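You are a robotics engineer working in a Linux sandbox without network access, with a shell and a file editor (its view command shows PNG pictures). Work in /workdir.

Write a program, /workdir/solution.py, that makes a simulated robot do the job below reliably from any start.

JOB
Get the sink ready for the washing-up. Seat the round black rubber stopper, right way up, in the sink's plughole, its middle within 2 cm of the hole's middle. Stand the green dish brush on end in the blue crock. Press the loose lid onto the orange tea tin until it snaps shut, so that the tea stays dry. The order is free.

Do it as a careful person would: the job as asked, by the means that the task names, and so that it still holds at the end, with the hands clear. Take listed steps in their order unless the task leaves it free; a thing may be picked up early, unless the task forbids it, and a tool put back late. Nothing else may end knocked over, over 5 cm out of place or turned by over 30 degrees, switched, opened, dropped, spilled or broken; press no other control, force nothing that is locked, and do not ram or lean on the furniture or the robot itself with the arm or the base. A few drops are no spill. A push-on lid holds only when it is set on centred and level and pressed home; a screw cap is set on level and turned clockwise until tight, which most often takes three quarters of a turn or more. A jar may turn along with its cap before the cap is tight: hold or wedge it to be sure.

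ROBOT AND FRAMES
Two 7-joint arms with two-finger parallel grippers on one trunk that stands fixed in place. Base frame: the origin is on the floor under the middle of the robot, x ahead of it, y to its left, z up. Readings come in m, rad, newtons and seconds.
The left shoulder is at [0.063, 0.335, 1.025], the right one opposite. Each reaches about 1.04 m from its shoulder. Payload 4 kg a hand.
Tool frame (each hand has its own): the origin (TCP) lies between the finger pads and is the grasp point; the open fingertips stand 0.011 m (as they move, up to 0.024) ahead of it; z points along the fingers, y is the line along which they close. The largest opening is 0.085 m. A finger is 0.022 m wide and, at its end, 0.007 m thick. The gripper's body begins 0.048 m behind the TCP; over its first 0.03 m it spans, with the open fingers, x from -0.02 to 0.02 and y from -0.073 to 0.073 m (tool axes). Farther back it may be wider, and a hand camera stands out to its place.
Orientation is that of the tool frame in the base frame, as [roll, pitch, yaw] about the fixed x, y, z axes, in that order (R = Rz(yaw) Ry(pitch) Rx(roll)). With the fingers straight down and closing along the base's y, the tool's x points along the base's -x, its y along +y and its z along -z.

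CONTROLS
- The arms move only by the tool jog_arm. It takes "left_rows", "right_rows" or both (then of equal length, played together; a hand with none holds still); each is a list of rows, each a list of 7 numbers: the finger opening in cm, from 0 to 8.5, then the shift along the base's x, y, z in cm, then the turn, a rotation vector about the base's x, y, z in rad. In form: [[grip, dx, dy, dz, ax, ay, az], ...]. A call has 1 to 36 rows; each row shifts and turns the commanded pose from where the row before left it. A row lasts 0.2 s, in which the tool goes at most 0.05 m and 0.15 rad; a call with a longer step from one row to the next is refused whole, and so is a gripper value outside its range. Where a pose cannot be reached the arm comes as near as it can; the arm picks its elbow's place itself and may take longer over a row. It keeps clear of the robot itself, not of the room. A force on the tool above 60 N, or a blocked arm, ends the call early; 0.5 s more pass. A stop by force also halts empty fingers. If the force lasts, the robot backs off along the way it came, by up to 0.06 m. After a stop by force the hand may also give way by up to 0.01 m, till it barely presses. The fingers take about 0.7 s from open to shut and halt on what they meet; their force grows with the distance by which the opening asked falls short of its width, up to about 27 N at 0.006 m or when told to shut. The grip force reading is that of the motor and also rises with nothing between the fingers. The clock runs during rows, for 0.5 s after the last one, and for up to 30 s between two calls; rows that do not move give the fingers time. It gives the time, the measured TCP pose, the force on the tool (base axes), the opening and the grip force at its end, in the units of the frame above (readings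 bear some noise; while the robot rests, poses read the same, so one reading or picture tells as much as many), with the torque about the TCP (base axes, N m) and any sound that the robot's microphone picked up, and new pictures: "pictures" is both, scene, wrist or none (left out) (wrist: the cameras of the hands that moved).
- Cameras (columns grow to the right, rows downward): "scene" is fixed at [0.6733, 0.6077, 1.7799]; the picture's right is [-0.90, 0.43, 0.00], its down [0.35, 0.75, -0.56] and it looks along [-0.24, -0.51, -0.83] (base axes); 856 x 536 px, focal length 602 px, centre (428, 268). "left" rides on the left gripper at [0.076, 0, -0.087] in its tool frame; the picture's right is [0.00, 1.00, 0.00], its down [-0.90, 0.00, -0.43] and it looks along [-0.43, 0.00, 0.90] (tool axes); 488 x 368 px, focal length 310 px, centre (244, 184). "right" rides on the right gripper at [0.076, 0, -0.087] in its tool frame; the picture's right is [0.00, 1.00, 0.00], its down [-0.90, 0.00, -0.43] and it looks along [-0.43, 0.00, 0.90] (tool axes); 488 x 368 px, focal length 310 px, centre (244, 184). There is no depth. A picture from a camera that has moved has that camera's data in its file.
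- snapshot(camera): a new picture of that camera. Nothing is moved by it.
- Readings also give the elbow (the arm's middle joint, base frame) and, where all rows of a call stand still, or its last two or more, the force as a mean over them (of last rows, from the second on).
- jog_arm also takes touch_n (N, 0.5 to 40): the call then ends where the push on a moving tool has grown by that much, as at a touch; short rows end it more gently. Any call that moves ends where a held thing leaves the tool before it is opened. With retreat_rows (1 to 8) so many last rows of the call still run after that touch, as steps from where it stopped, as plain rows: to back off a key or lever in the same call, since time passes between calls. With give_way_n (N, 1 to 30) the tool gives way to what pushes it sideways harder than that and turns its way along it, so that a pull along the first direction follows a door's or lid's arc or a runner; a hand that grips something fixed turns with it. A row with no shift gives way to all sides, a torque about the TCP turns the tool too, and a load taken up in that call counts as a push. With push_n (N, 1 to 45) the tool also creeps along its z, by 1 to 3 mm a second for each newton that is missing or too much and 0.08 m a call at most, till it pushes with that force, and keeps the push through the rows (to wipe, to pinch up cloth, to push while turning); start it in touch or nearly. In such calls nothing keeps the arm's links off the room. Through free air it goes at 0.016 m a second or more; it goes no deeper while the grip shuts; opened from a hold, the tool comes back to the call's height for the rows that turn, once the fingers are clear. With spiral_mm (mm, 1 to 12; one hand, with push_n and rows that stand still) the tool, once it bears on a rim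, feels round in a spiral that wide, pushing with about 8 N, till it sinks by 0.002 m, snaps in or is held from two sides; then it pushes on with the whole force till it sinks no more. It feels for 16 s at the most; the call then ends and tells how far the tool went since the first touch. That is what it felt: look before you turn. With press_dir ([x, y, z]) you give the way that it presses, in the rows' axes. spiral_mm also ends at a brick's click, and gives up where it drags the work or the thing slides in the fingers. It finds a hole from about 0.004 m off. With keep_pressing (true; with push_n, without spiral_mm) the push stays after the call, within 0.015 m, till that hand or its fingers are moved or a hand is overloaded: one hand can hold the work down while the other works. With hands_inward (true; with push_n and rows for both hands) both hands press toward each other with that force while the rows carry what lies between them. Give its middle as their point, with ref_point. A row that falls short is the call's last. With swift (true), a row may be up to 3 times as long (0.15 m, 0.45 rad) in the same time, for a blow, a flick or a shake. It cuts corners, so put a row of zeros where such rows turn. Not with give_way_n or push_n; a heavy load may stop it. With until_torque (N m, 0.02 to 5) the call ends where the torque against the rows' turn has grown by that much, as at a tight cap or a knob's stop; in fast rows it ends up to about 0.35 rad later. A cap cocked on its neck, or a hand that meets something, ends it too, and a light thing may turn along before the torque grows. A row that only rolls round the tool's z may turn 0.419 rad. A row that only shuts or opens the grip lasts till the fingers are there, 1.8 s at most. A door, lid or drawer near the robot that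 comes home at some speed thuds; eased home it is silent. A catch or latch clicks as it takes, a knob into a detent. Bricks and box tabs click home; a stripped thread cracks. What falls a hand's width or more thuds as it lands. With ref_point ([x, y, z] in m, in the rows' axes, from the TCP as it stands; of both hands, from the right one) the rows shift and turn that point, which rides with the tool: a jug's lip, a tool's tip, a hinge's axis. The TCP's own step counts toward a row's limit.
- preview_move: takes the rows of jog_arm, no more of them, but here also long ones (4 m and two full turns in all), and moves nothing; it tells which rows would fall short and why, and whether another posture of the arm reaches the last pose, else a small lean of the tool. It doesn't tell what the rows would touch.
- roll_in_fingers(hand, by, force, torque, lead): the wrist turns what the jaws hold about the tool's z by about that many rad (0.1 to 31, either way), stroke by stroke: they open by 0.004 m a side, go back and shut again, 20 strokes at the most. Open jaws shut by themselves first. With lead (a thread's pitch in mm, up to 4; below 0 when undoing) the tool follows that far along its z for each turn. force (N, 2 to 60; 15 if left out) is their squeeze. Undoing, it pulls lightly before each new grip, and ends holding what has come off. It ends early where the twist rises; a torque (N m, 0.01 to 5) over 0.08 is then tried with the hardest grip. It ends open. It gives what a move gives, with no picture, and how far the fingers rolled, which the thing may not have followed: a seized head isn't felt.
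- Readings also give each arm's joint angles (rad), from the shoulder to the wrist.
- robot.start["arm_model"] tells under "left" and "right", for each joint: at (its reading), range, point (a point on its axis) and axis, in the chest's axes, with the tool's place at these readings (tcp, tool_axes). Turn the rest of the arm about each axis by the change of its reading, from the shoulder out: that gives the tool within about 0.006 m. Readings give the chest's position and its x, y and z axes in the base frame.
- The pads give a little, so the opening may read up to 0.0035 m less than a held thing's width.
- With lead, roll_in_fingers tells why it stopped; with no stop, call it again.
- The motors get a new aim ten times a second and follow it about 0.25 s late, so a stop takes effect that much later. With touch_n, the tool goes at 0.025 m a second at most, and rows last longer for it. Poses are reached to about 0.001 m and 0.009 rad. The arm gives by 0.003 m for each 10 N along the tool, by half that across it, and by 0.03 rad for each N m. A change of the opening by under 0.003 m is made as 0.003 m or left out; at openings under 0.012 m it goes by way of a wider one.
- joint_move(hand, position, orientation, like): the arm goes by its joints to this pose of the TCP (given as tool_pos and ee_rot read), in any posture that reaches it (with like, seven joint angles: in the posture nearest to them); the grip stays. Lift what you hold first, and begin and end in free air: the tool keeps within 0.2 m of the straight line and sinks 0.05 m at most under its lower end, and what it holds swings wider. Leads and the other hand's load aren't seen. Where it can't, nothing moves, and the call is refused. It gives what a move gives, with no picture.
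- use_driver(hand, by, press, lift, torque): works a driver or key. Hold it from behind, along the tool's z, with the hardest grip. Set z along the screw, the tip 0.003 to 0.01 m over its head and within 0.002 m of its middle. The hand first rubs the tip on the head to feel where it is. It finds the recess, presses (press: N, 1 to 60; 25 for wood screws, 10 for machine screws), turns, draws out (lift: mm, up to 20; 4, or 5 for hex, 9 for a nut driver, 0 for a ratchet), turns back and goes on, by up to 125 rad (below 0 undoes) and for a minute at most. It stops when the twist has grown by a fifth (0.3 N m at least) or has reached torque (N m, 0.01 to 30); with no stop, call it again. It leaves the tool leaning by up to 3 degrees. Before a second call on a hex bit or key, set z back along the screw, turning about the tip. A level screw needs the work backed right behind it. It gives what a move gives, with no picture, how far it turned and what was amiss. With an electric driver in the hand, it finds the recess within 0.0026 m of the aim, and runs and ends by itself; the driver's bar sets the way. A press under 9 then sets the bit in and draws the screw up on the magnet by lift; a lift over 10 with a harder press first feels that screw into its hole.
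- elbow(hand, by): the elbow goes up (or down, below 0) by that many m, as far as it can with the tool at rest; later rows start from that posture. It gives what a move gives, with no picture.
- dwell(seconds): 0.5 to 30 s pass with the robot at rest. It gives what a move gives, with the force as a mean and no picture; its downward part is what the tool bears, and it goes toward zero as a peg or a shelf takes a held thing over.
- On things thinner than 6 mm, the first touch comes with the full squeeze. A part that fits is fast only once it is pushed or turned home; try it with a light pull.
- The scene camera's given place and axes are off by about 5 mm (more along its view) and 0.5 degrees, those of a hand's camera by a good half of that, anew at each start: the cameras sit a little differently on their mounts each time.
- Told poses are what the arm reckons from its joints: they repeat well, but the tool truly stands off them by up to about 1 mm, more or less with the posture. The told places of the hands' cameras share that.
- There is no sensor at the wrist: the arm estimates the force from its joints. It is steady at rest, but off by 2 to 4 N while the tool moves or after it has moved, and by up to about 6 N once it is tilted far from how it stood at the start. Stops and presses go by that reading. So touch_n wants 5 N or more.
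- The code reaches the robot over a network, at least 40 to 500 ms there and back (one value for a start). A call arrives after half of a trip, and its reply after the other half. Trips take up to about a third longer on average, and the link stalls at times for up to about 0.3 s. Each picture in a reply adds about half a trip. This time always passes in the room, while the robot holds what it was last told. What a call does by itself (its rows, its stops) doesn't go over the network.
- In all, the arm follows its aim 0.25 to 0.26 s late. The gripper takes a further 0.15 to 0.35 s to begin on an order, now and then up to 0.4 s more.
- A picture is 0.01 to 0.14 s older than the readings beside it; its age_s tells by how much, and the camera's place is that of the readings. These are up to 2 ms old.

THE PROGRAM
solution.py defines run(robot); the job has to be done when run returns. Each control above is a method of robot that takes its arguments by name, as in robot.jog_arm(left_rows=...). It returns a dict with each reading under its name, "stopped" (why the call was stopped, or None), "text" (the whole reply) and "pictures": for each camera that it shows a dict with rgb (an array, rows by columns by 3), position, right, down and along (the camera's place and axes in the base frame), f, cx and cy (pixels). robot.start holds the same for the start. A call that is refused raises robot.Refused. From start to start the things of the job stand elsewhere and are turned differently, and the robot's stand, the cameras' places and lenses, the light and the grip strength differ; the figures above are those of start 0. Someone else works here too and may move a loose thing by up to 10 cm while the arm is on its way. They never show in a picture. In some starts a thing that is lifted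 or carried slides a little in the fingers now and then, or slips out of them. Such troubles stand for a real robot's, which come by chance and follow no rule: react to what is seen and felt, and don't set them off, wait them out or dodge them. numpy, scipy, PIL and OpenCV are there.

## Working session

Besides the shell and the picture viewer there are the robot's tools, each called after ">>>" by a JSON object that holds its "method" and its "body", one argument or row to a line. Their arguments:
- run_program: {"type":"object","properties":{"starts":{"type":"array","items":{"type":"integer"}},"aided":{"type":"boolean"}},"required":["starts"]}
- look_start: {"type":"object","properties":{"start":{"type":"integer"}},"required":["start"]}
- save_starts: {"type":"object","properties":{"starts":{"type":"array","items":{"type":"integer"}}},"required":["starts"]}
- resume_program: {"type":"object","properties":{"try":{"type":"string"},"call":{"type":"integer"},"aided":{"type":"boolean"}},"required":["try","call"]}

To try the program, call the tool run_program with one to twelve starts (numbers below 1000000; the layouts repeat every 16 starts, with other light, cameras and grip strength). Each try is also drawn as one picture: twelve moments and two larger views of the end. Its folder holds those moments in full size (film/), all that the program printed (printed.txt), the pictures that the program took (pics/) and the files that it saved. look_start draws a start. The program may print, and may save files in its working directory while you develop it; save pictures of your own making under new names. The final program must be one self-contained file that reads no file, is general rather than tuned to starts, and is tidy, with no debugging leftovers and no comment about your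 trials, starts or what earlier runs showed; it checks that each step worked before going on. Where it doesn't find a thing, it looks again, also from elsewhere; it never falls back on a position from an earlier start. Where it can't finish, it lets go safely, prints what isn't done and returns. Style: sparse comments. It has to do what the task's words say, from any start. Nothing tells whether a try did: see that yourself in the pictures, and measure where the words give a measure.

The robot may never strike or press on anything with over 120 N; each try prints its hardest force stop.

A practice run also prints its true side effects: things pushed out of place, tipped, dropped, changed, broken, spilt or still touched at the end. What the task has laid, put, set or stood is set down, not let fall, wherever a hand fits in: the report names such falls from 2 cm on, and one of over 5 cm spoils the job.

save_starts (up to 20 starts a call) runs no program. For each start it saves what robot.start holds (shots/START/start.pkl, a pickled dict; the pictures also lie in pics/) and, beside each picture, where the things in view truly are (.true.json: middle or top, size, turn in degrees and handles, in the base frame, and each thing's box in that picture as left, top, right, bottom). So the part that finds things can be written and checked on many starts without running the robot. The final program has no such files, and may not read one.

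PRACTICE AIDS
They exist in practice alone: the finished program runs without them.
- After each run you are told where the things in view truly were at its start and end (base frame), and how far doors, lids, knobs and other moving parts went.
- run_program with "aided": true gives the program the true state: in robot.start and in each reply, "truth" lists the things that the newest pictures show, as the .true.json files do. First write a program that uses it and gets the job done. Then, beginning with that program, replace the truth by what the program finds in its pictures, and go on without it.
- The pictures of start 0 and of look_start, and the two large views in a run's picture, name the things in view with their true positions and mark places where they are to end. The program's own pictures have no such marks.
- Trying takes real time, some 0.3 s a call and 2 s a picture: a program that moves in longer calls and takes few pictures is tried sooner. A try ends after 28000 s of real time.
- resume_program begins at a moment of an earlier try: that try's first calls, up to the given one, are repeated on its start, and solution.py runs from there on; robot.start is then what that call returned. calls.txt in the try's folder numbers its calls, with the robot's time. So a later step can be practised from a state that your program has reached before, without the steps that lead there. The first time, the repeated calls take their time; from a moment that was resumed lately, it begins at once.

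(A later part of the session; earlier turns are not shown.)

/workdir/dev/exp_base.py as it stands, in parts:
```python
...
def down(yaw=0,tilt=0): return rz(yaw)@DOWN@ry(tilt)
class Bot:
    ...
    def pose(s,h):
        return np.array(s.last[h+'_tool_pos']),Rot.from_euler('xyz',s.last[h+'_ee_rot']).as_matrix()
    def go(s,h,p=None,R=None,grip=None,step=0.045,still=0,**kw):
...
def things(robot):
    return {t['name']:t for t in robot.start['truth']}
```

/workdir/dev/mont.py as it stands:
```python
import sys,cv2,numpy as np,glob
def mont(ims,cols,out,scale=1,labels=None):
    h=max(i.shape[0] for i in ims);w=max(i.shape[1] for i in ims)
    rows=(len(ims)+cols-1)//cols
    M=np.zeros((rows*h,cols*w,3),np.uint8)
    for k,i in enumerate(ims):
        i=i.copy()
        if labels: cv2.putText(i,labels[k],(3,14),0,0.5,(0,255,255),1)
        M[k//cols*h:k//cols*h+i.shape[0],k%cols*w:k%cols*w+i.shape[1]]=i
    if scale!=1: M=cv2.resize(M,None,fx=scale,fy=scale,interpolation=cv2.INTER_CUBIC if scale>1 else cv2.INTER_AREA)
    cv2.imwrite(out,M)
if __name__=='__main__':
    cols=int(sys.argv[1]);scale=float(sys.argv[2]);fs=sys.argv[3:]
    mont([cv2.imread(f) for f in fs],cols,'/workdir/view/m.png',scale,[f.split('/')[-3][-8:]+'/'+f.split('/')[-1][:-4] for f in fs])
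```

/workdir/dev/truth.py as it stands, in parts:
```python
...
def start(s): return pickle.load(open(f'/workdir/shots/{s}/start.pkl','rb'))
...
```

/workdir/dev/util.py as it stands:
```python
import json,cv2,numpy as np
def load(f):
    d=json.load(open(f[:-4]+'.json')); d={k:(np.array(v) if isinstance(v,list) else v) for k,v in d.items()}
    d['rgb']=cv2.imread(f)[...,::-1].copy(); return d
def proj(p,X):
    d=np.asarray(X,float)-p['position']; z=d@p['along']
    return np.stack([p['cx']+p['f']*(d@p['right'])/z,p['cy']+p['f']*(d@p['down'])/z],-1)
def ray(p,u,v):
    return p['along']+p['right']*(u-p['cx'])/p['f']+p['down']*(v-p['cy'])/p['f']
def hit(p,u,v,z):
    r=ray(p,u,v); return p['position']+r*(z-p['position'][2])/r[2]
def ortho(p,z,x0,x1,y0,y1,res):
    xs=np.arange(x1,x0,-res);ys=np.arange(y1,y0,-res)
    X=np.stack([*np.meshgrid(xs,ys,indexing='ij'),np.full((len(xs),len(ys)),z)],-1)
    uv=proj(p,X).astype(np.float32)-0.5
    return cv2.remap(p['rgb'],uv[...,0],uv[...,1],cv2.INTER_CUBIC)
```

View /workdir/view/m.png

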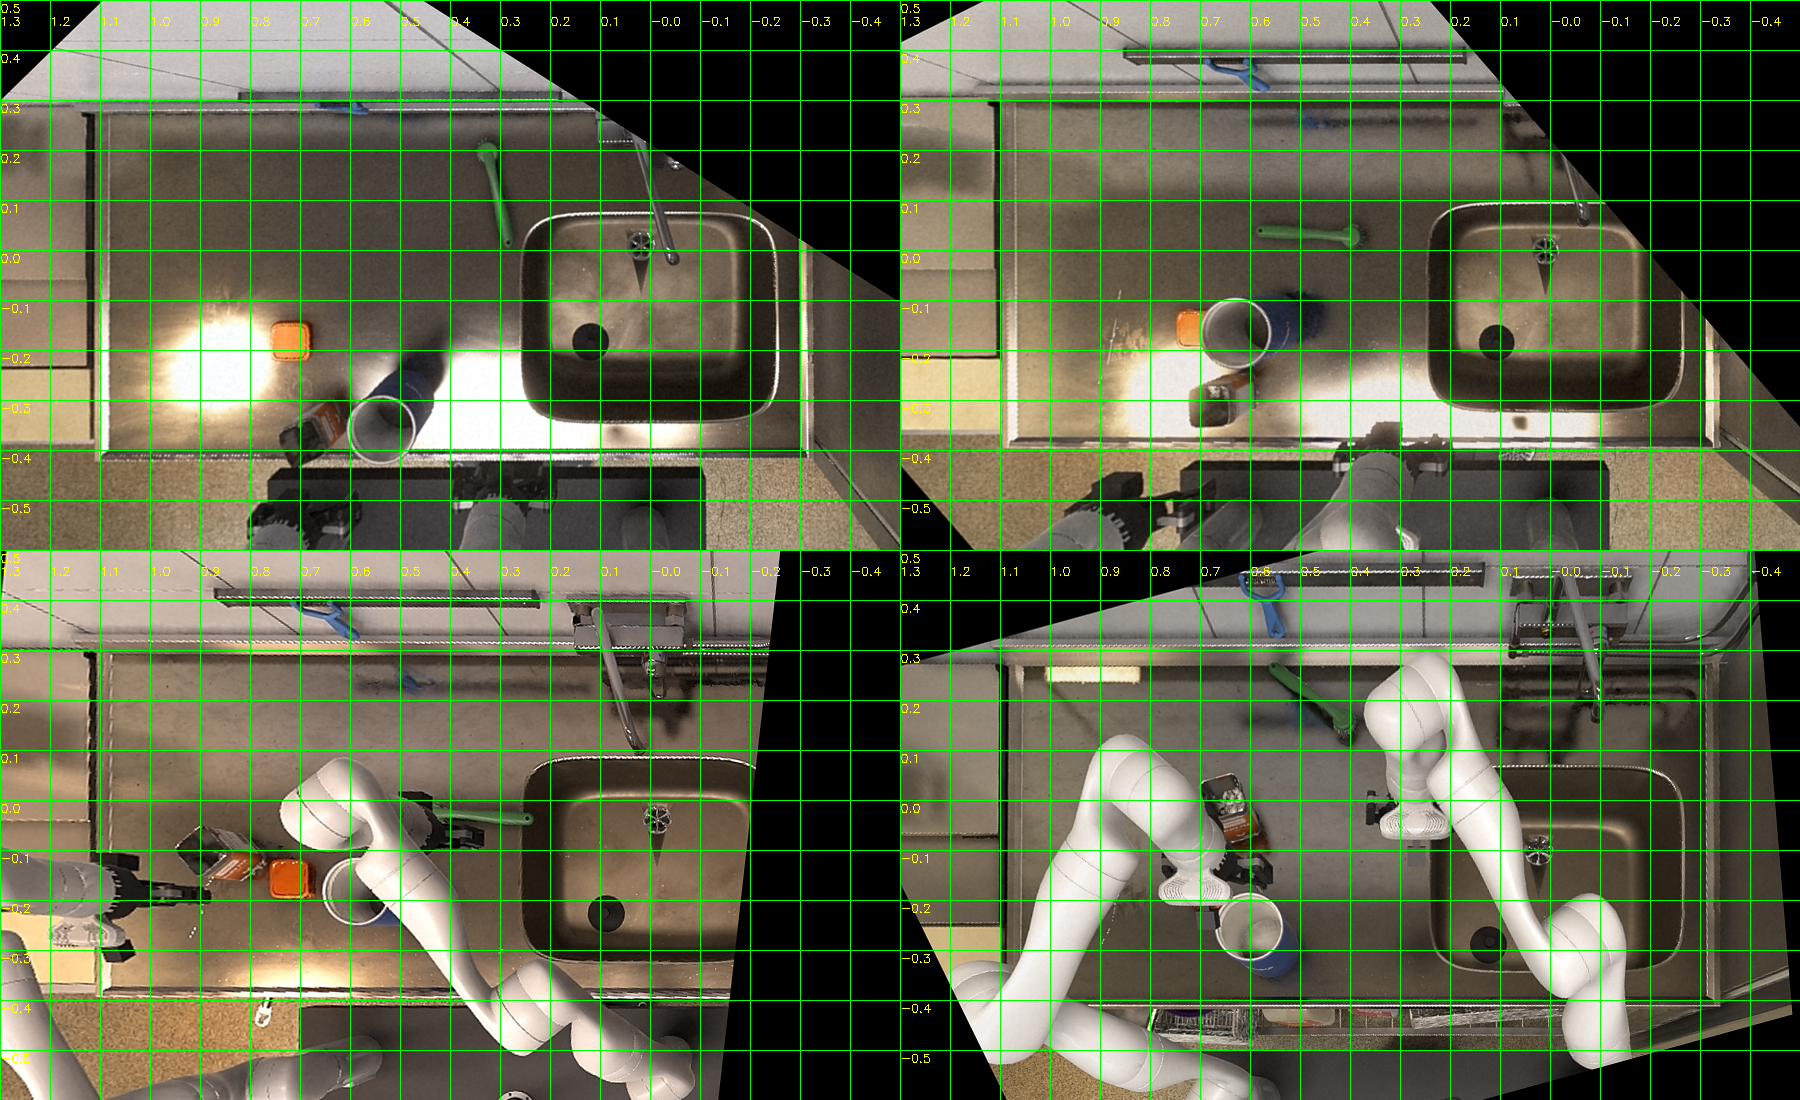

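```bash
cd /workdir/dev; cat > c1.py <<'E'
from util import *; from truth import *
from scipy.spatial.transform import Rotation as Rot
np.set_printoptions(precision=4,suppress=True,linewidth=150)
for s in range(16):
    S=start(s)
    for h in('left','right'):
        p=S['pictures'][h]; R=Rot.from_euler('xyz',S[h+'_ee_rot']).as_matrix()
        print(s,h,R.T@(p['position']-S[h+'_tool_pos']),R.T@p['along'],R.T@p['right'],p['f'],p['cx'],p['cy'],S[h+'_joint angles'])
E
python3 c1.py | head -14
cd ..; cat dev/exp_base.py > solution.py; cat >> solution.py <<'E'
def run(robot):
    b=Bot(robot); T=things(robot)
    def J(h): print('   q',b.last[h+'_joint angles'],'elbow',b.last[h+'_elbow'])
    def X():
        print('   ',{k:v for k,v in b.last.items() if k not in('pictures','truth','text') and not k.startswith(('left_','right_','chest'))})
    def TT(n):
        for t in b.last['truth']:
            if t['name'] in n: print('   ',t)
    lid=np.array(T['lid']['centre']); tin=np.array(T['tea tin']['centre'])
    st=np.array(T['rubber sink stopper']['centre']); ho=np.array(T["sink's plughole"]['top'])
    R=down(-np.pi)
    b.go('left',lid+[0,0,0.3],down(-1.5));J('left')
    b.go('left',lid+[0,0,0.25],R);J('left')
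    b.go('left',lid+[0,0,0.04],R,still=3);J('left')
    b.go('left',lid+[0,0,0.025],R,still=3,pictures='wrist')
    b.go('left',[*lid[:2],0.847],R,touch_n=6,still=1,pictures='wrist');X()
    b.go('left',grip=0,still=3,pictures='wrist');print(b.last['left_gripper_force'])
    b.go('left',lid+[0,0,0.18],R,pictures='wrist');TT(['lid'])
    b.go('left',[*tin[:2],1.0],R,still=2,pictures='wrist');J('left')
    b.go('left',[*tin[:2],0.975],R,still=2,pictures='both');TT(['lid','tea tin'])
    b.go('left',[*tin[:2],0.93],R,step=0.002,touch_n=5,pictures='wrist');X();TT(['lid','tea tin'])
    for f in (8,15,25,35):
        b.last=robot.jog_arm(left_rows=[[0,0,0,0,0,0,0]]*8,push_n=f,pictures='wrist'); print(f,b.last['left_tool_pos'],b.last['left_contact_force'],b.last['left_width']);X();TT(['lid','tea tin'])
    b.go('left',grip=8.5,still=3)
    b.go('left',[*tin[:2],1.05],R,pictures='both');TT(['lid','tea tin'])
    b.go('left',[0.45,0.4,1.15],R)
    R=down(-np.pi)
    b.go('right',[0.5,-0.3,1.1],down(-1.5),grip=5);J('right')
    b.go('right',[0.5,-0.28,0.9],R);J('right')
    b.go('right',st+[0,0,0.12],R,pictures='wrist');J('right')
    b.go('right',st+[0,0,0.05],R,pictures='wrist');J('right')
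    b.go('right',[*st[:2],0.60],R,step=0.003,touch_n=5,pictures='wrist');J('right')
    p,_=b.pose('right')
    b.go('right',p+[0,0,0.008],R)
    b.go('right',grip=0,still=3,pictures='wrist');print(b.last['right_gripper_force'])
    b.go('right',p+[0,0,0.035],R,pictures='wrist');TT(['rubber sink stopper'])
    z=p[2]+0.035
    b.go('right',[ho[0]-0.12,ho[1],z],down(-1.8));J('right')
    b.go('right',[ho[0]-0.05,ho[1],z],down(-0.5));J('right')
    b.go('right',[ho[0],ho[1],z],down(-0.5),pictures='both');J('right')
    b.go('right',[ho[0],ho[1],0.6],down(-0.5),step=0.003,touch_n=6,pictures='wrist');X();TT(['rubber sink stopper'])
    b.go('right',grip=5,still=3)
    b.go('right',[ho[0]-0.01,ho[1],0.70],down(-0.5),pictures='wrist');TT(['rubber sink stopper'])
    b.go('right',[ho[0]-0.15,ho[1],0.72],down(-0.5))
    b.go('right',[ho[0]-0.2,ho[1],1.1],down(-0.5));J('right')
E
```

```text
0 left [ 0.0757 -0.0009 -0.0868] [-0.4299  0.0019  0.9029] [ 0.0014  1.     -0.0015] 309.5 244.0 184.0 [0.541, 0.021, 0.017, 1.4, 0.0, 1.721, 2.618]
0 right [ 0.0767 -0.0005 -0.0868] [-0.43    0.0005  0.9029] [ 0.0009  1.     -0.0002] 309.5 244.0 184.0 [0.583, 0.12, -0.028, 1.292, 0.003, 1.73, 2.531]
1 left [ 0.0755 -0.0009 -0.0871] [-0.4305  0.0002  0.9026] [-0.0009  1.     -0.0006] 309.5 244.0 184.0 [0.01, 0.019, -0.176, 1.401, 0.003, 1.721, 2.955]
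1 right [ 0.077  -0.0004 -0.0866] [-0.432   0.0001  0.9019] [ 0.0003  1.     -0.0001] 309.5 244.0 184.0 [0.705, 0.253, -0.016, 1.122, 0.005, 1.765, 2.423]
2 left [ 0.0756 -0.0009 -0.0866] [-0.4307 -0.0019  0.9025] [-0.0012  1.      0.0016] 309.5 244.0 184.0 [2.079, -0.428, 1.271, 1.424, 0.422, 1.827, 2.416]
2 right [ 0.0768 -0.0003 -0.0868] [-0.4297 -0.0018  0.903 ] [-0.002  1.     0.001] 309.5 244.0 184.0 [0.651, 0.531, -0.035, 0.7, 0.019, 1.911, 2.466]
3 left [ 0.0757 -0.0009 -0.0868] [-0.4305  0.001   0.9025] [ 0.0003  1.     -0.0009] 309.5 244.0 184.0 [0.532, 0.007, 0.051, 1.223, 0.0, 1.911, 2.66]
3 right [ 0.0768 -0.0005 -0.0864] [-0.4299  0.0022  0.9029] [ 0.0021  1.     -0.0014] 309.5 244.0 184.0 [0.658, 0.185, -0.002, 1.216, 0.002, 1.744, 2.482]
4 left [ 0.0759 -0.0009 -0.0868] [-0.4323  0.0014  0.9018] [ 0.0008  1.     -0.0013] 309.5 244.0 184.0 [0.0, 0.093, -0.298, 1.326, 0.028, 1.726, 2.847]
4 right [ 0.0767 -0.0004 -0.0864] [-0.431   0.0007  0.9024] [ 0.0009  1.     -0.0003] 309.5 244.0 184.0 [0.623, 0.166, -0.028, 1.236, 0.005, 1.74, 2.491]
5 left [ 0.0754 -0.001  -0.0871] [-0.4312 -0.0008  0.9023] [-0.001   1.      0.0004] 309.5 244.0 184.0 [0.435, 0.021, -0.091, 1.4, 0.002, 1.721, 2.618]
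5 right [ 0.077  -0.0005 -0.0867] [-0.4311  0.0007  0.9024] [ 0.0004  1.     -0.0007] 309.5 244.0 184.0 [0.555, 0.065, -0.007, 1.354, 0.002, 1.723, 2.58]
6 left [ 0.0752 -0.001  -0.0867] [-0.4307  0.0006  0.9025] [-0.0011  1.     -0.0012] 309.5 244.0 184.0 [-0.67, 0.3, -1.344, 1.292, 0.3, 1.77, 2.539]
6 right [ 0.0768 -0.0004 -0.0868] [-0.4309  0.0015  0.9025] [-0.0015  1.     -0.0024] 309.5 244.0 184.0 [0.675, 0.237, -0.038, 1.145, 0.01, 1.758, 2.431]
```

>>> {"method": "run_program", "body": {
  "starts": [0],
  "aided": true
}}

```text
start 0: the program crashed; ended at 16 s after 10 calls; force stops 0; side effects: none; picture: runs/003_start0/film.png
truly, at the start (base frame, m): rubber sink stopper middle [0.47, -0.22, 0.627], turned -90.0 degrees; sink's plughole top [0.689, -0.337, 0.612], turned -90.0 degrees; dish brush middle [0.699, 0.24, 0.851], turned 76.0 degrees; utensil crock middle [0.377, 0.115, 0.912], turned -161.0 degrees; tea tin middle [0.591, 0.207, 0.888], turned 90.0 degrees; lid middle [0.53, 0.37, 0.841], turned -90.0 degrees
truly, at the end (base frame, m): rubber sink stopper middle [0.47, -0.22, 0.627], turned -90.0 degrees; sink's plughole top [0.689, -0.337, 0.612], turned -90.0 degrees; dish brush middle [0.699, 0.24, 0.851], turned 76.0 degrees; utensil crock middle [0.377, 0.115, 0.912], turned -161.0 degrees; tea tin middle [0.591, 0.207, 0.888], turned 90.0 degrees; lid middle [0.53, 0.37, 0.841], turned -90.0 degrees
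9.3 -82.4 272.6] [-0.013 -0.     2.236] stop None F [-0.6, 1.2, 0.4] w 0.0852 t 6.0
   q [-0.628, 0.833, -1.97, 1.286, 0.885, 2.047, 3.06] elbow [0.3, 0.5219, 1.3122]
left -> [0.53  0.37  0.866] err [-79.6 -81.8 283.9] [-1.30e-02 -1.00e-03  2.22e+00] stop None F [-1.1, -1.0, 0.3] w 0.0852 t 7.1
left -> [0.53  0.37  0.847] err [-79.9 -82.1 299.9] [-0.015 -0.     2.204] stop None F [-0.5, 1.1, 0.3] w 0.0852 t 8.4
    {'stopped': None, 'time_s': 8.4, 'left hand out of reach, approached as far as the arm can': 'row 1 (row 1: joint 6, 7 at its end (1 is at the shoulder); short by 0.017 m and 0.122 rad)', "left joints allow a turn about the tool's z of": [0.0, -6.283]}
left -> [0.4501 0.2879 1.1469] err [0.1 0.  0. ] [0. 0. 0.] stop None F [-0.5, 1.1, 0.3] w 0.0 t 11.2
21.4
left -> [0.53  0.37  1.021] err [-79.7 -82.3 124.7] [-0.022 -0.     2.199] stop None F [-0.7, -0.7, 0.8] w 0.0 t 12.6
    {'name': 'lid', 'centre': [0.53, 0.37, 0.841], 'size': [0.082, 0.082, 0.018], 'yaw': -90.0, 'tilt': 0, 'foot_top_z': [0.832, 0.85]}
left -> [0.591 0.207 1.   ] err [-141.4   79.6  144.9] [-2.00e-02 -2.00e-03  2.19e+00] stop None F [-0.8, 1.1, 1.3] w 0.0 t 13.9
   q [-0.628, 0.864, -2.004, 1.323, 0.908, 2.044, 3.067] elbow [0.3071, 0.5269, 1.3031]
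left -> [0.591 0.207 0.975] err [-141.3   79.8  168.7] [-2.000e-02 -1.000e-03  2.189e+00] stop None F [-0.7, 1.9, 0.9] w 0.0 t 15.3
    {'name': 'tea tin', 'centre': [0.591, 0.207, 0.888], 'size': [0.074, 0.074, 0.113], 'yaw': 90.0, 'tilt': 0, 'foot_top_z': [0.832, 0.945]}
    {'name': 'lid', 'centre': [0.53, 0.37, 0.841], 'size': [0.082, 0.082, 0.018], 'yaw': -90.0, 'tilt': 0, 'foot_top_z': [0.832, 0.85]}
Traceback (most recent call last):
  File "solution.py", line 50, in run
    b.go('left',[*tin[:2],0.93],R,step=0.002,touch_n=5,pictures='wrist');X();TT(['lid','tea tin'])
    ~~~~^^^^^^^^^^^^^^^^^^^^^^^^^^^^^^^^^^^^^^^^^^^^^^^^^^^^^^^^^^^^^^^^
  File "solution.py", line 21, in go
    s.last=s.r.jog_arm(**{h+'_rows':rows},**kw)
           ~~~~~~~~~~~^^^^^^^^^^^^^^^^^^^^^^^^^
Refused: the rows must be a list of 1 to 36 entries
```

```bash
cd /workdir; R=$(ls -d runs/* | tail -1); cut -c1-330 $R/printed.txt | sed "s/'size': \[[^]]*\], //; s/'box.*//" ; python3 dev/mont.py 4 1 $(ls $R/pics/*left.png | tail -n +2 | head -6) $(ls $R/pics/*left.png | tail -n 2)  $(ls $R/pics/*right.png | tail -n +2)
```

```text
left -> [0.53  0.37  1.141] err [-79.2 -82.2  15.5] [-0.002 -0.001  0.611] stop None F [-1.0, 0.5, 0.7] w 0.0852 t 3.8
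   q [-0.625, 0.819, -1.95, 1.265, 0.873, 2.049, 3.06] elbow [0.298, 0.5191, 1.3171]
left -> [0.53  0.37  1.091] err [-79.4 -82.4  65.6] [-3.000e-03 -1.000e-03  2.245e+00] stop None F [-0.3, -0.3, 1.2] w 0.0852 t 5.0
   q [-0.623, 0.819, -1.95, 1.267, 0.873, 2.049, 3.067] elbow [0.298, 0.5191, 1.3171]
left -> [0.53  0.37  0.881] err [-79.3 -82.4 272.6] [-0.013 -0.     2.236] stop None F [-0.6, 1.2, 0.4] w 0.0852 t 6.0
   q [-0.628, 0.833, -1.97, 1.286, 0.885, 2.047, 3.06] elbow [0.3, 0.5219, 1.3122]
left -> [0.53  0.37  0.866] err [-79.6 -81.8 283.9] [-1.30e-02 -1.00e-03  2.22e+00] stop None F [-1.1, -1.0, 0.3] w 0.0852 t 7.1
left -> [0.53  0.37  0.847] err [-79.9 -82.1 299.9] [-0.015 -0.     2.204] stop None F [-0.5, 1.1, 0.3] w 0.0852 t 8.4
    {'stopped': None, 'time_s': 8.4, 'left hand out of reach, approached as far as the arm can': 'row 1 (row 1: joint 6, 7 at its end (1 is at the shoulder); short by 0.017 m and 0.122 rad)', "left joints allow a turn about the tool's z of": [0.0, -6.283]}
left -> [0.4501 0.2879 1.1469] err [0.1 0.  0. ] [0. 0. 0.] stop None F [-0.5, 1.1, 0.3] w 0.0 t 11.2
21.4
left -> [0.53  0.37  1.021] err [-79.7 -82.3 124.7] [-0.022 -0.     2.199] stop None F [-0.7, -0.7, 0.8] w 0.0 t 12.6
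    {'name': 'lid', 'centre': [0.53, 0.37, 0.841], 'yaw': -90.0, 'tilt': 0, 'foot_top_z': [0.832, 0.85]}
left -> [0.591 0.207 1.   ] err [-141.4   79.6  144.9] [-2.00e-02 -2.00e-03  2.19e+00] stop None F [-0.8, 1.1, 1.3] w 0.0 t 13.9
   q [-0.628, 0.864, -2.004, 1.323, 0.908, 2.044, 3.067] elbow [0.3071, 0.5269, 1.3031]
left -> [0.591 0.207 0.975] err [-141.3   79.8  168.7] [-2.000e-02 -1.000e-03  2.189e+00] stop None F [-0.7, 1.9, 0.9] w 0.0 t 15.3
    {'name': 'tea tin', 'centre': [0.591, 0.207, 0.888], 'yaw': 90.0, 'tilt': 0, 'foot_top_z': [0.832, 0.945]}
    {'name': 'lid', 'centre': [0.53, 0.37, 0.841], 'yaw': -90.0, 'tilt': 0, 'foot_top_z': [0.832, 0.85]}
Traceback (most recent call last):
  File "solution.py", line 50, in run
    b.go('left',[*tin[:2],0.93],R,step=0.002,touch_n=5,pictures='wrist');X();TT(['lid','tea tin'])
    ~~~~^^^^^^^^^^^^^^^^^^^^^^^^^^^^^^^^^^^^^^^^^^^^^^^^^^^^^^^^^^^^^^^^
  File "solution.py", line 21, in go
    s.last=s.r.jog_arm(**{h+'_rows':rows},**kw)
           ~~~~~~~~~~~^^^^^^^^^^^^^^^^^^^^^^^^^
Refused: the rows must be a list of 1 to 36 entries
```

View /workdir/view/m.png

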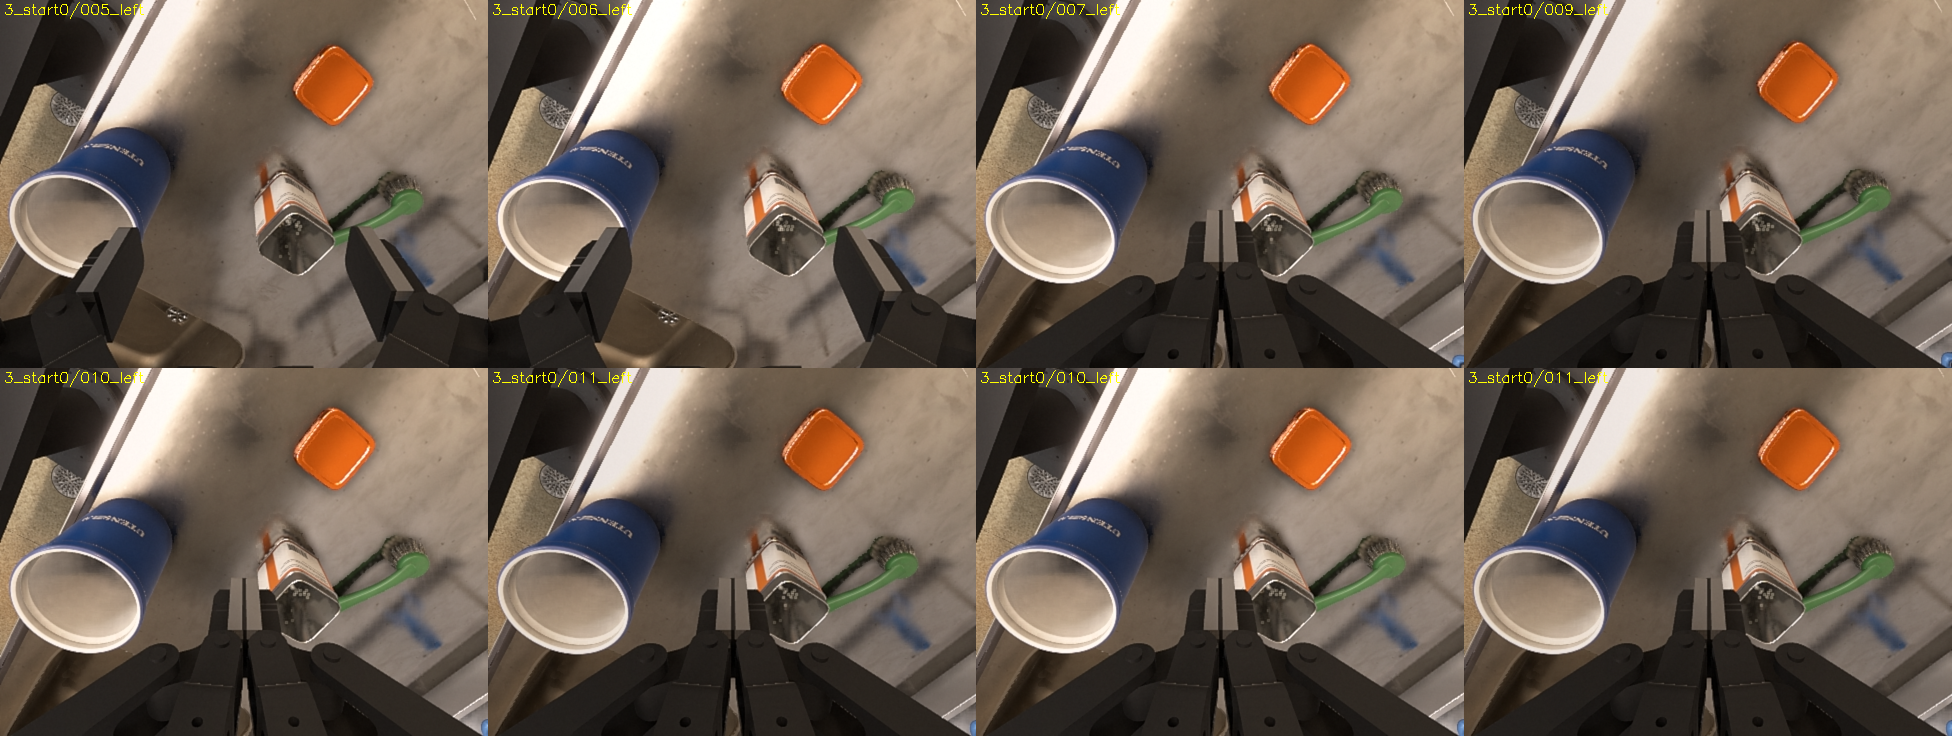

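```bash
cd /workdir; python3 - <<'E'
s=open('solution.py').read()
s=s.replace("b.go('left',lid+[0,0,0.3],down(-1.5))","b.go('left',lid+[0,0,0.3],down(1.5))")
open('solution.py','w').write(s)
E
```

```text
(no output)
```

>>> {"method": "run_program", "body": {
  "starts": [0],
  "aided": true
}}

```text
start 0: the program ran to its end; ended at 82 s after 33 calls; force stops 0; side effects: none; picture: runs/004_start0/film.png
truly, at the start (base frame, m): rubber sink stopper middle [0.47, -0.22, 0.627], turned -90.0 degrees; sink's plughole top [0.689, -0.337, 0.612], turned -90.0 degrees; dish brush middle [0.699, 0.24, 0.851], turned 76.0 degrees; utensil crock middle [0.377, 0.115, 0.912], turned -161.0 degrees; tea tin middle [0.591, 0.207, 0.888], turned 90.0 degrees; lid middle [0.53, 0.37, 0.841], turned -90.0 degrees
truly, at the end (base frame, m): rubber sink stopper middle [0.691, -0.337, 0.628], turned 62.0 degrees; sink's plughole top [0.689, -0.337, 0.612], turned -90.0 degrees; dish brush middle [0.699, 0.24, 0.851], turned 76.0 degrees; utensil crock middle [0.377, 0.115, 0.912], turned -161.0 degrees; tea tin middle [0.592, 0.207, 0.888], turned 90.0 degrees; lid middle [0.592, 0.207, 0.939], turned -90.0 degrees; tap spout middle [0.833, -0.319, 1.132], turned to 0.0 degrees (shut 0.0, open -50.0); tap lever middle [0.878, -0.371, 1.007], turned to -0.0 degrees (shut 0.0, open 36.0); tap heat collar middle [0.901, -0.371, 1.022], turned to 0.0 degrees (shut 0.0, open 40.0)
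truly, parts that move: tap spout turns from 0 (shut) to -50 (open) degrees: 0 at the start, 0 to 0 on the way, 0 at the end; tap lever turns from 0 (shut) to 36 (open) degrees: -0 at the start, -0 to -0 on the way, -0 at the end; tap heat collar turns from 0 (shut) to 40 (open) degrees: 0 at the start, 0 to 0 on the way, 0 at the end
0163 t 60.6
26.5
right -> [ 0.47   -0.2193  0.6718] err [ 0.  -0.5 -0.4] [0.002 0.    0.005] stop None F [0.7, 1.4, -0.5] w 0.0163 t 61.8
    {'name': 'rubber sink stopper', 'centre': [0.47, -0.22, 0.653], 'size': [0.086, 0.086, 0.032], 'yaw': -90.0, 'tilt': 0, 'foot_top_z': [0.637, 0.669]}
right -> [ 0.569  -0.337   0.6718] err [ 0.6  0.8 -0.9] [-0.    -0.001 -0.003] stop None F [3.2, 1.1, -1.1] w 0.0163 t 64.9
   q [0.0, 0.997, 0.024, 1.625, -0.04, 0.522, 1.388] elbow [0.4129, -0.3351, 1.2531]
right -> [ 0.639  -0.337   0.6718] err [-1.2 -0.2  0.1] [-0.001 -0.001 -0.005] stop None F [2.2, 2.1, -1.3] w 0.0163 t 67.8
   q [-0.168, 1.117, -0.293, 1.337, 0.393, 0.744, 2.377] elbow [0.4309, -0.3979, 1.2108]
right -> [ 0.689  -0.337   0.6718] err [0.1 0.3 0.4] [0.002 0.002 0.004] stop None F [-0.6, 1.9, 1.8] w 0.0163 t 69.0
   q [-0.152, 1.213, -0.319, 1.079, 0.379, 0.906, 2.44] elbow [0.4479, -0.3951, 1.1741]
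right -> [ 0.689 -0.337  0.6  ] err [ 1.5  0.  46.5] [-0.001  0.     0.004] stop stopped in row 12 (right hand): the force on the tool changed by as much as was asked; the commanded pose now lies on the row's line, as far along as the tool got F [2.0, 1.0, 0.2] w 0.0161 t 72.7
    {'stopped': "stopped in row 12 (right hand): the force on the tool changed by as much as was asked; the commanded pose now lies on the row's line, as far along as the tool got", 'time_s': 72.7, "right joints allow a turn about the tool's z of": [6.283, -0.873], 'stopped in row 12 (right hand)': "the force on the tool changed by as much as was asked; the commanded pose now lies on the row's line, as far along as the tool got"}
    {'name': 'rubber sink stopper', 'centre': [0.691, -0.337, 0.628], 'size': [0.086, 0.086, 0.032], 'yaw': 62.0, 'tilt': 0, 'foot_top_z': [0.612, 0.644]}
right -> [ 0.6905 -0.337   0.6465] err [-1.   0.5  0.1] [0. 0. 0.] stop None F [0.5, 1.4, 1.4] w 0.0504 t 75.2
right -> [ 0.679 -0.337  0.7  ] err [-0.8 -1.3 -0.2] [ 0.001 -0.001  0.002] stop None F [1.8, 2.2, 0.0] w 0.0504 t 76.5
    {'name': 'rubber sink stopper', 'centre': [0.691, -0.337, 0.628], 'size': [0.086, 0.086, 0.032], 'yaw': 62.0, 'tilt': 0, 'foot_top_z': [0.612, 0.644]}
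right -> [ 0.539 -0.337  0.72 ] err [0.1 0.2 0.6] [-0.001 -0.004 -0.003] stop None F [1.7, 0.2, 1.3] w 0.0504 t 78.4
right -> [ 0.489 -0.337  1.1  ] err [ 0.7  0.1 -0.1] [-0.001  0.    -0.001] stop None F [-0.5, 0.2, -0.6] w 0.0504 t 81.8
   q [-0.382, 0.325, -0.529, 1.34, 0.161, 1.518, 2.508] elbow [0.1789, -0.3851, 1.4249]
```

```bash
cd /workdir; R=$(ls -d runs/* | tail -1); cut -c1-330 $R/printed.txt | sed "s/'size': \[[^]]*\], //; s/'box.*//" ; python3 dev/mont.py 4 1 $(ls $R/pics/*left.png | tail -n +2 | head -7) $(ls $R/pics/*left.png | tail -n 2)  $(ls $R/pics/*right.png | tail -n 8)
```

```text
left -> [0.53  0.37  1.141] err [-0.6  0.5  0.1] [0.    0.006 0.003] stop None F [-1.0, -0.8, 1.8] w 0.0852 t 3.0
   q [0.136, 0.398, 0.387, 1.072, -0.148, 1.703, 1.845] elbow [0.224, 0.3131, 1.4121]
left -> [0.53  0.37  1.091] err [ 0.5  0.3 -0.6] [ 0.009 -0.002  0.005] stop None F [-0.3, -0.5, -0.5] w 0.0852 t 6.3
   q [0.37, 0.433, 0.747, 1.255, -0.283, 1.557, 0.328] elbow [0.2311, 0.2709, 1.405]
left -> [0.53  0.37  0.881] err [ 0.4 -0.4  0.4] [-0.004  0.003 -0.007] stop None F [-0.5, 1.8, 0.2] w 0.0852 t 8.7
   q [0.335, 0.621, 0.663, 1.681, -0.443, 0.998, 0.489] elbow [0.2961, 0.255, 1.3653]
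left -> [0.53  0.37  0.866] err [ 0.2 -0.6 -0.5] [-0.004  0.002  0.002] stop None F [-1.4, 0.9, -0.6] w 0.0852 t 10.4
left -> [0.53  0.37  0.847] err [-0.9  0.8  0. ] [ 0.006 -0.004  0.002] stop None F [-0.4, 0.5, -0.1] w 0.0852 t 12.4
    {'stopped': None, 'time_s': 12.4, "left joints allow a turn about the tool's z of": [3.84, -4.189]}
left -> [0.5291 0.3708 0.847 ] err [0.2 0.  0.4] [0. 0. 0.] stop None F [-0.4, 0.5, -0.1] w 0.0816 t 14.8
27.0
left -> [0.53  0.37  1.021] err [ 0.5 -0.4 -0.2] [0.002 0.002 0.002] stop None F [-0.4, -0.4, -1.0] w 0.0816 t 16.8
    {'name': 'lid', 'centre': [0.531, 0.369, 1.014], 'yaw': -90.0, 'tilt': 0, 'foot_top_z': [1.005, 1.024]}
left -> [0.591 0.207 1.   ] err [ 0.1 -0.2  0.1] [-0.003 -0.002 -0.005] stop None F [-1.1, 1.0, 0.7] w 0.0816 t 19.1
   q [0.578, 0.651, 0.688, 1.194, -0.4, 1.426, 0.066] elbow [0.2801, 0.1951, 1.3571]
left -> [0.591 0.207 0.975] err [-0.1  0.1 -0.1] [0.001 0.002 0.004] stop None F [-0.9, -0.8, -0.6] w 0.0816 t 20.8
    {'name': 'tea tin', 'centre': [0.591, 0.207, 0.888], 'yaw': 90.0, 'tilt': 0, 'foot_top_z': [0.832, 0.945]}
    {'name': 'lid', 'centre': [0.591, 0.207, 0.965], 'yaw': -90.0, 'tilt': 0, 'foot_top_z': [0.955, 0.974]}
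left -> [0.591 0.207 0.93 ] err [ 0.2  0.6 20.6] [-0.002  0.002  0.004] stop stopped in row 15 (left hand): the force on the tool changed by as much as was asked; the commanded pose now lies on the row's line, as far along as the tool got F [0.7, 0.2, 1.4] w 0.0816 t 25.0
    {'stopped': "stopped in row 15 (left hand): the force on the tool changed by as much as was asked; the commanded pose now lies on the row's line, as far along as the tool got", 'time_s': 25.0, "left joints allow a turn about the tool's z of": [3.84, -3.491], 'stopped in row 15 (left hand)': "the force on the tool changed by 
    {'name': 'tea tin', 'centre': [0.591, 0.207, 0.888], 'yaw': 90.0, 'tilt': 0, 'foot_top_z': [0.832, 0.945]}
    {'name': 'lid', 'centre': [0.592, 0.207, 0.94], 'yaw': -90.0, 'tilt': 0, 'foot_top_z': [0.931, 0.95]}
8 [0.5913, 0.2075, 0.9504] [-1.4, 0.4, 7.3] 0.0816
    {'stopped': None, 'time_s': 27.7, "left joints allow a turn about the tool's z of": [3.84, -3.491]}
    {'name': 'tea tin', 'centre': [0.591, 0.207, 0.889], 'yaw': 90.0, 'tilt': 0, 'foot_top_z': [0.832, 0.945]}
    {'name': 'lid', 'centre': [0.592, 0.207, 0.94], 'yaw': -90.0, 'tilt': 0, 'foot_top_z': [0.931, 0.949]}
15 [0.5914, 0.2075, 0.9503] [-3.4, 0.6, 15.2] 0.0816
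    {'stopped': None, 'time_s': 30.4, "left joints allow a turn about the tool's z of": [3.84, -3.491]}
    {'name': 'tea tin', 'centre': [0.591, 0.207, 0.888], 'yaw': 90.0, 'tilt': 0, 'foot_top_z': [0.832, 0.945]}
    {'name': 'lid', 'centre': [0.592, 0.207, 0.94], 'yaw': -90.0, 'tilt': 0, 'foot_top_z': [0.931, 0.949]}
25 [0.5926, 0.2073, 0.9282] [0.3, 1.4, 11.1] 0.0811
    {'stopped': None, 'time_s': 33.1, "left joints allow a turn about the tool's z of": [4.014, -3.491]}
    {'name': 'tea tin', 'centre': [0.591, 0.207, 0.888], 'yaw': 90.0, 'tilt': 0, 'foot_top_z': [0.832, 0.945]}
    {'name': 'lid', 'centre': [0.591, 0.207, 0.94], 'yaw': -90.0, 'tilt': 0, 'foot_top_z': [0.931, 0.949]}
35 [0.5932, 0.2076, 0.9111] [-7.2, 1.5, 35.2] 0.0844
    {'stopped': None, 'time_s': 35.8, "left joints allow a turn about the tool's z of": [4.014, -3.665], 'heard': 'snap'}
    {'name': 'tea tin', 'centre': [0.591, 0.207, 0.888], 'yaw': 90.0, 'tilt': 0, 'foot_top_z': [0.832, 0.945]}
    {'name': 'lid', 'centre': [0.591, 0.207, 0.939], 'yaw': -90.0, 'tilt': 0, 'foot_top_z': [0.93, 0.948]}
left -> [0.5932 0.2076 0.9111] err [ 0.8 -0.6 -1. ] [0.001 0.002 0.   ] stop None F [-0.4, 1.5, 2.0] w 0.0852 t 38.1
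left -> [0.591 0.207 1.05 ] err [ -3.3   0.1 -19.5] [-0.002  0.007 -0.005] stop None F [-1.1, 0.7, -1.4] w 0.0852 t 39.9
    {'name': 'tea tin', 'centre': [0.592, 0.207, 0.888], 'yaw': 90.0, 'tilt': 0, 'foot_top_z': [0.832, 0.945]}
    {'name': 'lid', 'centre': [0.592, 0.207, 0.939], 'yaw': -90.0, 'tilt': 0, 'foot_top_z': [0.93, 0.948]}
left -> [0.45 0.4  1.15] err [ 1.3  0.3 -0.4] [0.006 0.002 0.004] stop None F [0.8, 1.0, 0.2] w 0.0852 t 43.1
right -> [ 0.5 -0.3  1.1] err [ 0.7 -1.   0.6] [ 0.002 -0.001 -0.007] stop None F [-0.1, 1.2, 0.9] w 0.0504 t 46.3
   q [0.272, 0.307, 0.305, 1.323, -0.093, 1.524, 1.66] elbow [0.1861, -0.301, 1.425]
right -> [ 0.5  -0.28  0.9 ] err [-0.6 -0.2  0.4] [-0.001 -0.003  0.005] stop None F [1.9, -0.1, 0.0] w 0.0499 t 49.5
   q [0.531, 0.517, 0.616, 1.766, -0.354, 0.969, 0.23] elbow [0.245, -0.229, 1.3889]
right -> [ 0.47  -0.22   0.747] err [-0.6  0.2 -0.2] [-0.002  0.002  0.007] stop None F [3.3, 1.0, 2.0] w 0.0504 t 51.3
   q [0.557, 0.766, 0.433, 1.95, -0.585, 0.553, 0.284] elbow [0.3129, -0.1798, 1.326]
right -> [ 0.47  -0.22   0.677] err [ 0.4  0.1 -0.1] [ 0.     0.002 -0.003] stop None F [2.2, -0.2, 0.0] w 0.0504 t 52.9
   q [0.464, 0.916, 0.3, 1.941, -0.672, 0.387, 0.353] elbow [0.3619, -0.1851, 1.2792]
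right -> [ 0.47 -0.22  0.6 ] err [ 0.   0.7 36.8] [ 0.     0.002 -0.003] stop stopped in row 15 (right hand): the force on the tool changed by as much as was asked; the commanded pose now lies on the row's line, as far along as the tool got F [0.0, 0.7, 1.2] w 0.0504 t 57.0
   q [0.415, 1.007, 0.222, 1.92, -0.702, 0.293, 0.384] elbow [0.388, -0.1909, 1.2491]
right -> [ 0.47   -0.2193  0.6448] err [ 0.3 -0.2  0.2] [ 0.002 -0.    -0.003] stop None F [0.6, 0.5, 1.1] w 0.0504 t 58.3
right -> [ 0.4703 -0.2195  0.645 ] err [-0.2 -0.4  0.3] [0. 0. 0.] stop None F [0.5, 0.7, 1.8] w 0.0163 t 60.6
26.5
right -> [ 0.47   -0.2193  0.6718] err [ 0.  -0.5 -0.4] [0.002 0.    0.005] stop None F [0.7, 1.4, -0.5] w 0.0163 t 61.8
    {'name': 'rubber sink stopper', 'centre': [0.47, -0.22, 0.653], 'yaw': -90.0, 'tilt': 0, 'foot_top_z': [0.637, 0.669]}
right -> [ 0.569  -0.337   0.6718] err [ 0.6  0.8 -0.9] [-0.    -0.001 -0.003] stop None F [3.2, 1.1, -1.1] w 0.0163 t 64.9
   q [0.0, 0.997, 0.024, 1.625, -0.04, 0.522, 1.388] elbow [0.4129, -0.3351, 1.2531]
right -> [ 0.639  -0.337   0.6718] err [-1.2 -0.2  0.1] [-0.001 -0.001 -0.005] stop None F [2.2, 2.1, -1.3] w 0.0163 t 67.8
   q [-0.168, 1.117, -0.293, 1.337, 0.393, 0.744, 2.377] elbow [0.4309, -0.3979, 1.2108]
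right -> [ 0.689  -0.337   0.6718] err [0.1 0.3 0.4] [0.002 0.002 0.004] stop None F [-0.6, 1.9, 1.8] w 0.0163 t 69.0
   q [-0.152, 1.213, -0.319, 1.079, 0.379, 0.906, 2.44] elbow [0.4479, -0.3951, 1.1741]
right -> [ 0.689 -0.337  0.6  ] err [ 1.5  0.  46.5] [-0.001  0.     0.004] stop stopped in row 12 (right hand): the force on the tool changed by as much as was asked; the commanded pose now lies on the row's line, as far along as the tool got F [2.0, 1.0, 0.2] w 0.0161 t 72.7
    {'stopped': "stopped in row 12 (right hand): the force on the tool changed by as much as was asked; the commanded pose now lies on the row's line, as far along as the tool got", 'time_s': 72.7, "right joints allow a turn about the tool's z of": [6.283, -0.873], 'stopped in row 12 (right hand)': "the force on the tool changed
    {'name': 'rubber sink stopper', 'centre': [0.691, -0.337, 0.628], 'yaw': 62.0, 'tilt': 0, 'foot_top_z': [0.612, 0.644]}
right -> [ 0.6905 -0.337   0.6465] err [-1.   0.5  0.1] [0. 0. 0.] stop None F [0.5, 1.4, 1.4] w 0.0504 t 75.2
right -> [ 0.679 -0.337  0.7  ] err [-0.8 -1.3 -0.2] [ 0.001 -0.001  0.002] stop None F [1.8, 2.2, 0.0] w 0.0504 t 76.5
    {'name': 'rubber sink stopper', 'centre': [0.691, -0.337, 0.628], 'yaw': 62.0, 'tilt': 0, 'foot_top_z': [0.612, 0.644]}
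right -> [ 0.539 -0.337  0.72 ] err [0.1 0.2 0.6] [-0.001 -0.004 -0.003] stop None F [1.7, 0.2, 1.3] w 0.0504 t 78.4
right -> [ 0.489 -0.337  1.1  ] err [ 0.7  0.1 -0.1] [-0.001  0.    -0.001] stop None F [-0.5, 0.2, -0.6] w 0.0504 t 81.8
   q [-0.382, 0.325, -0.529, 1.34, 0.161, 1.518, 2.508] elbow [0.1789, -0.3851, 1.4249]
```

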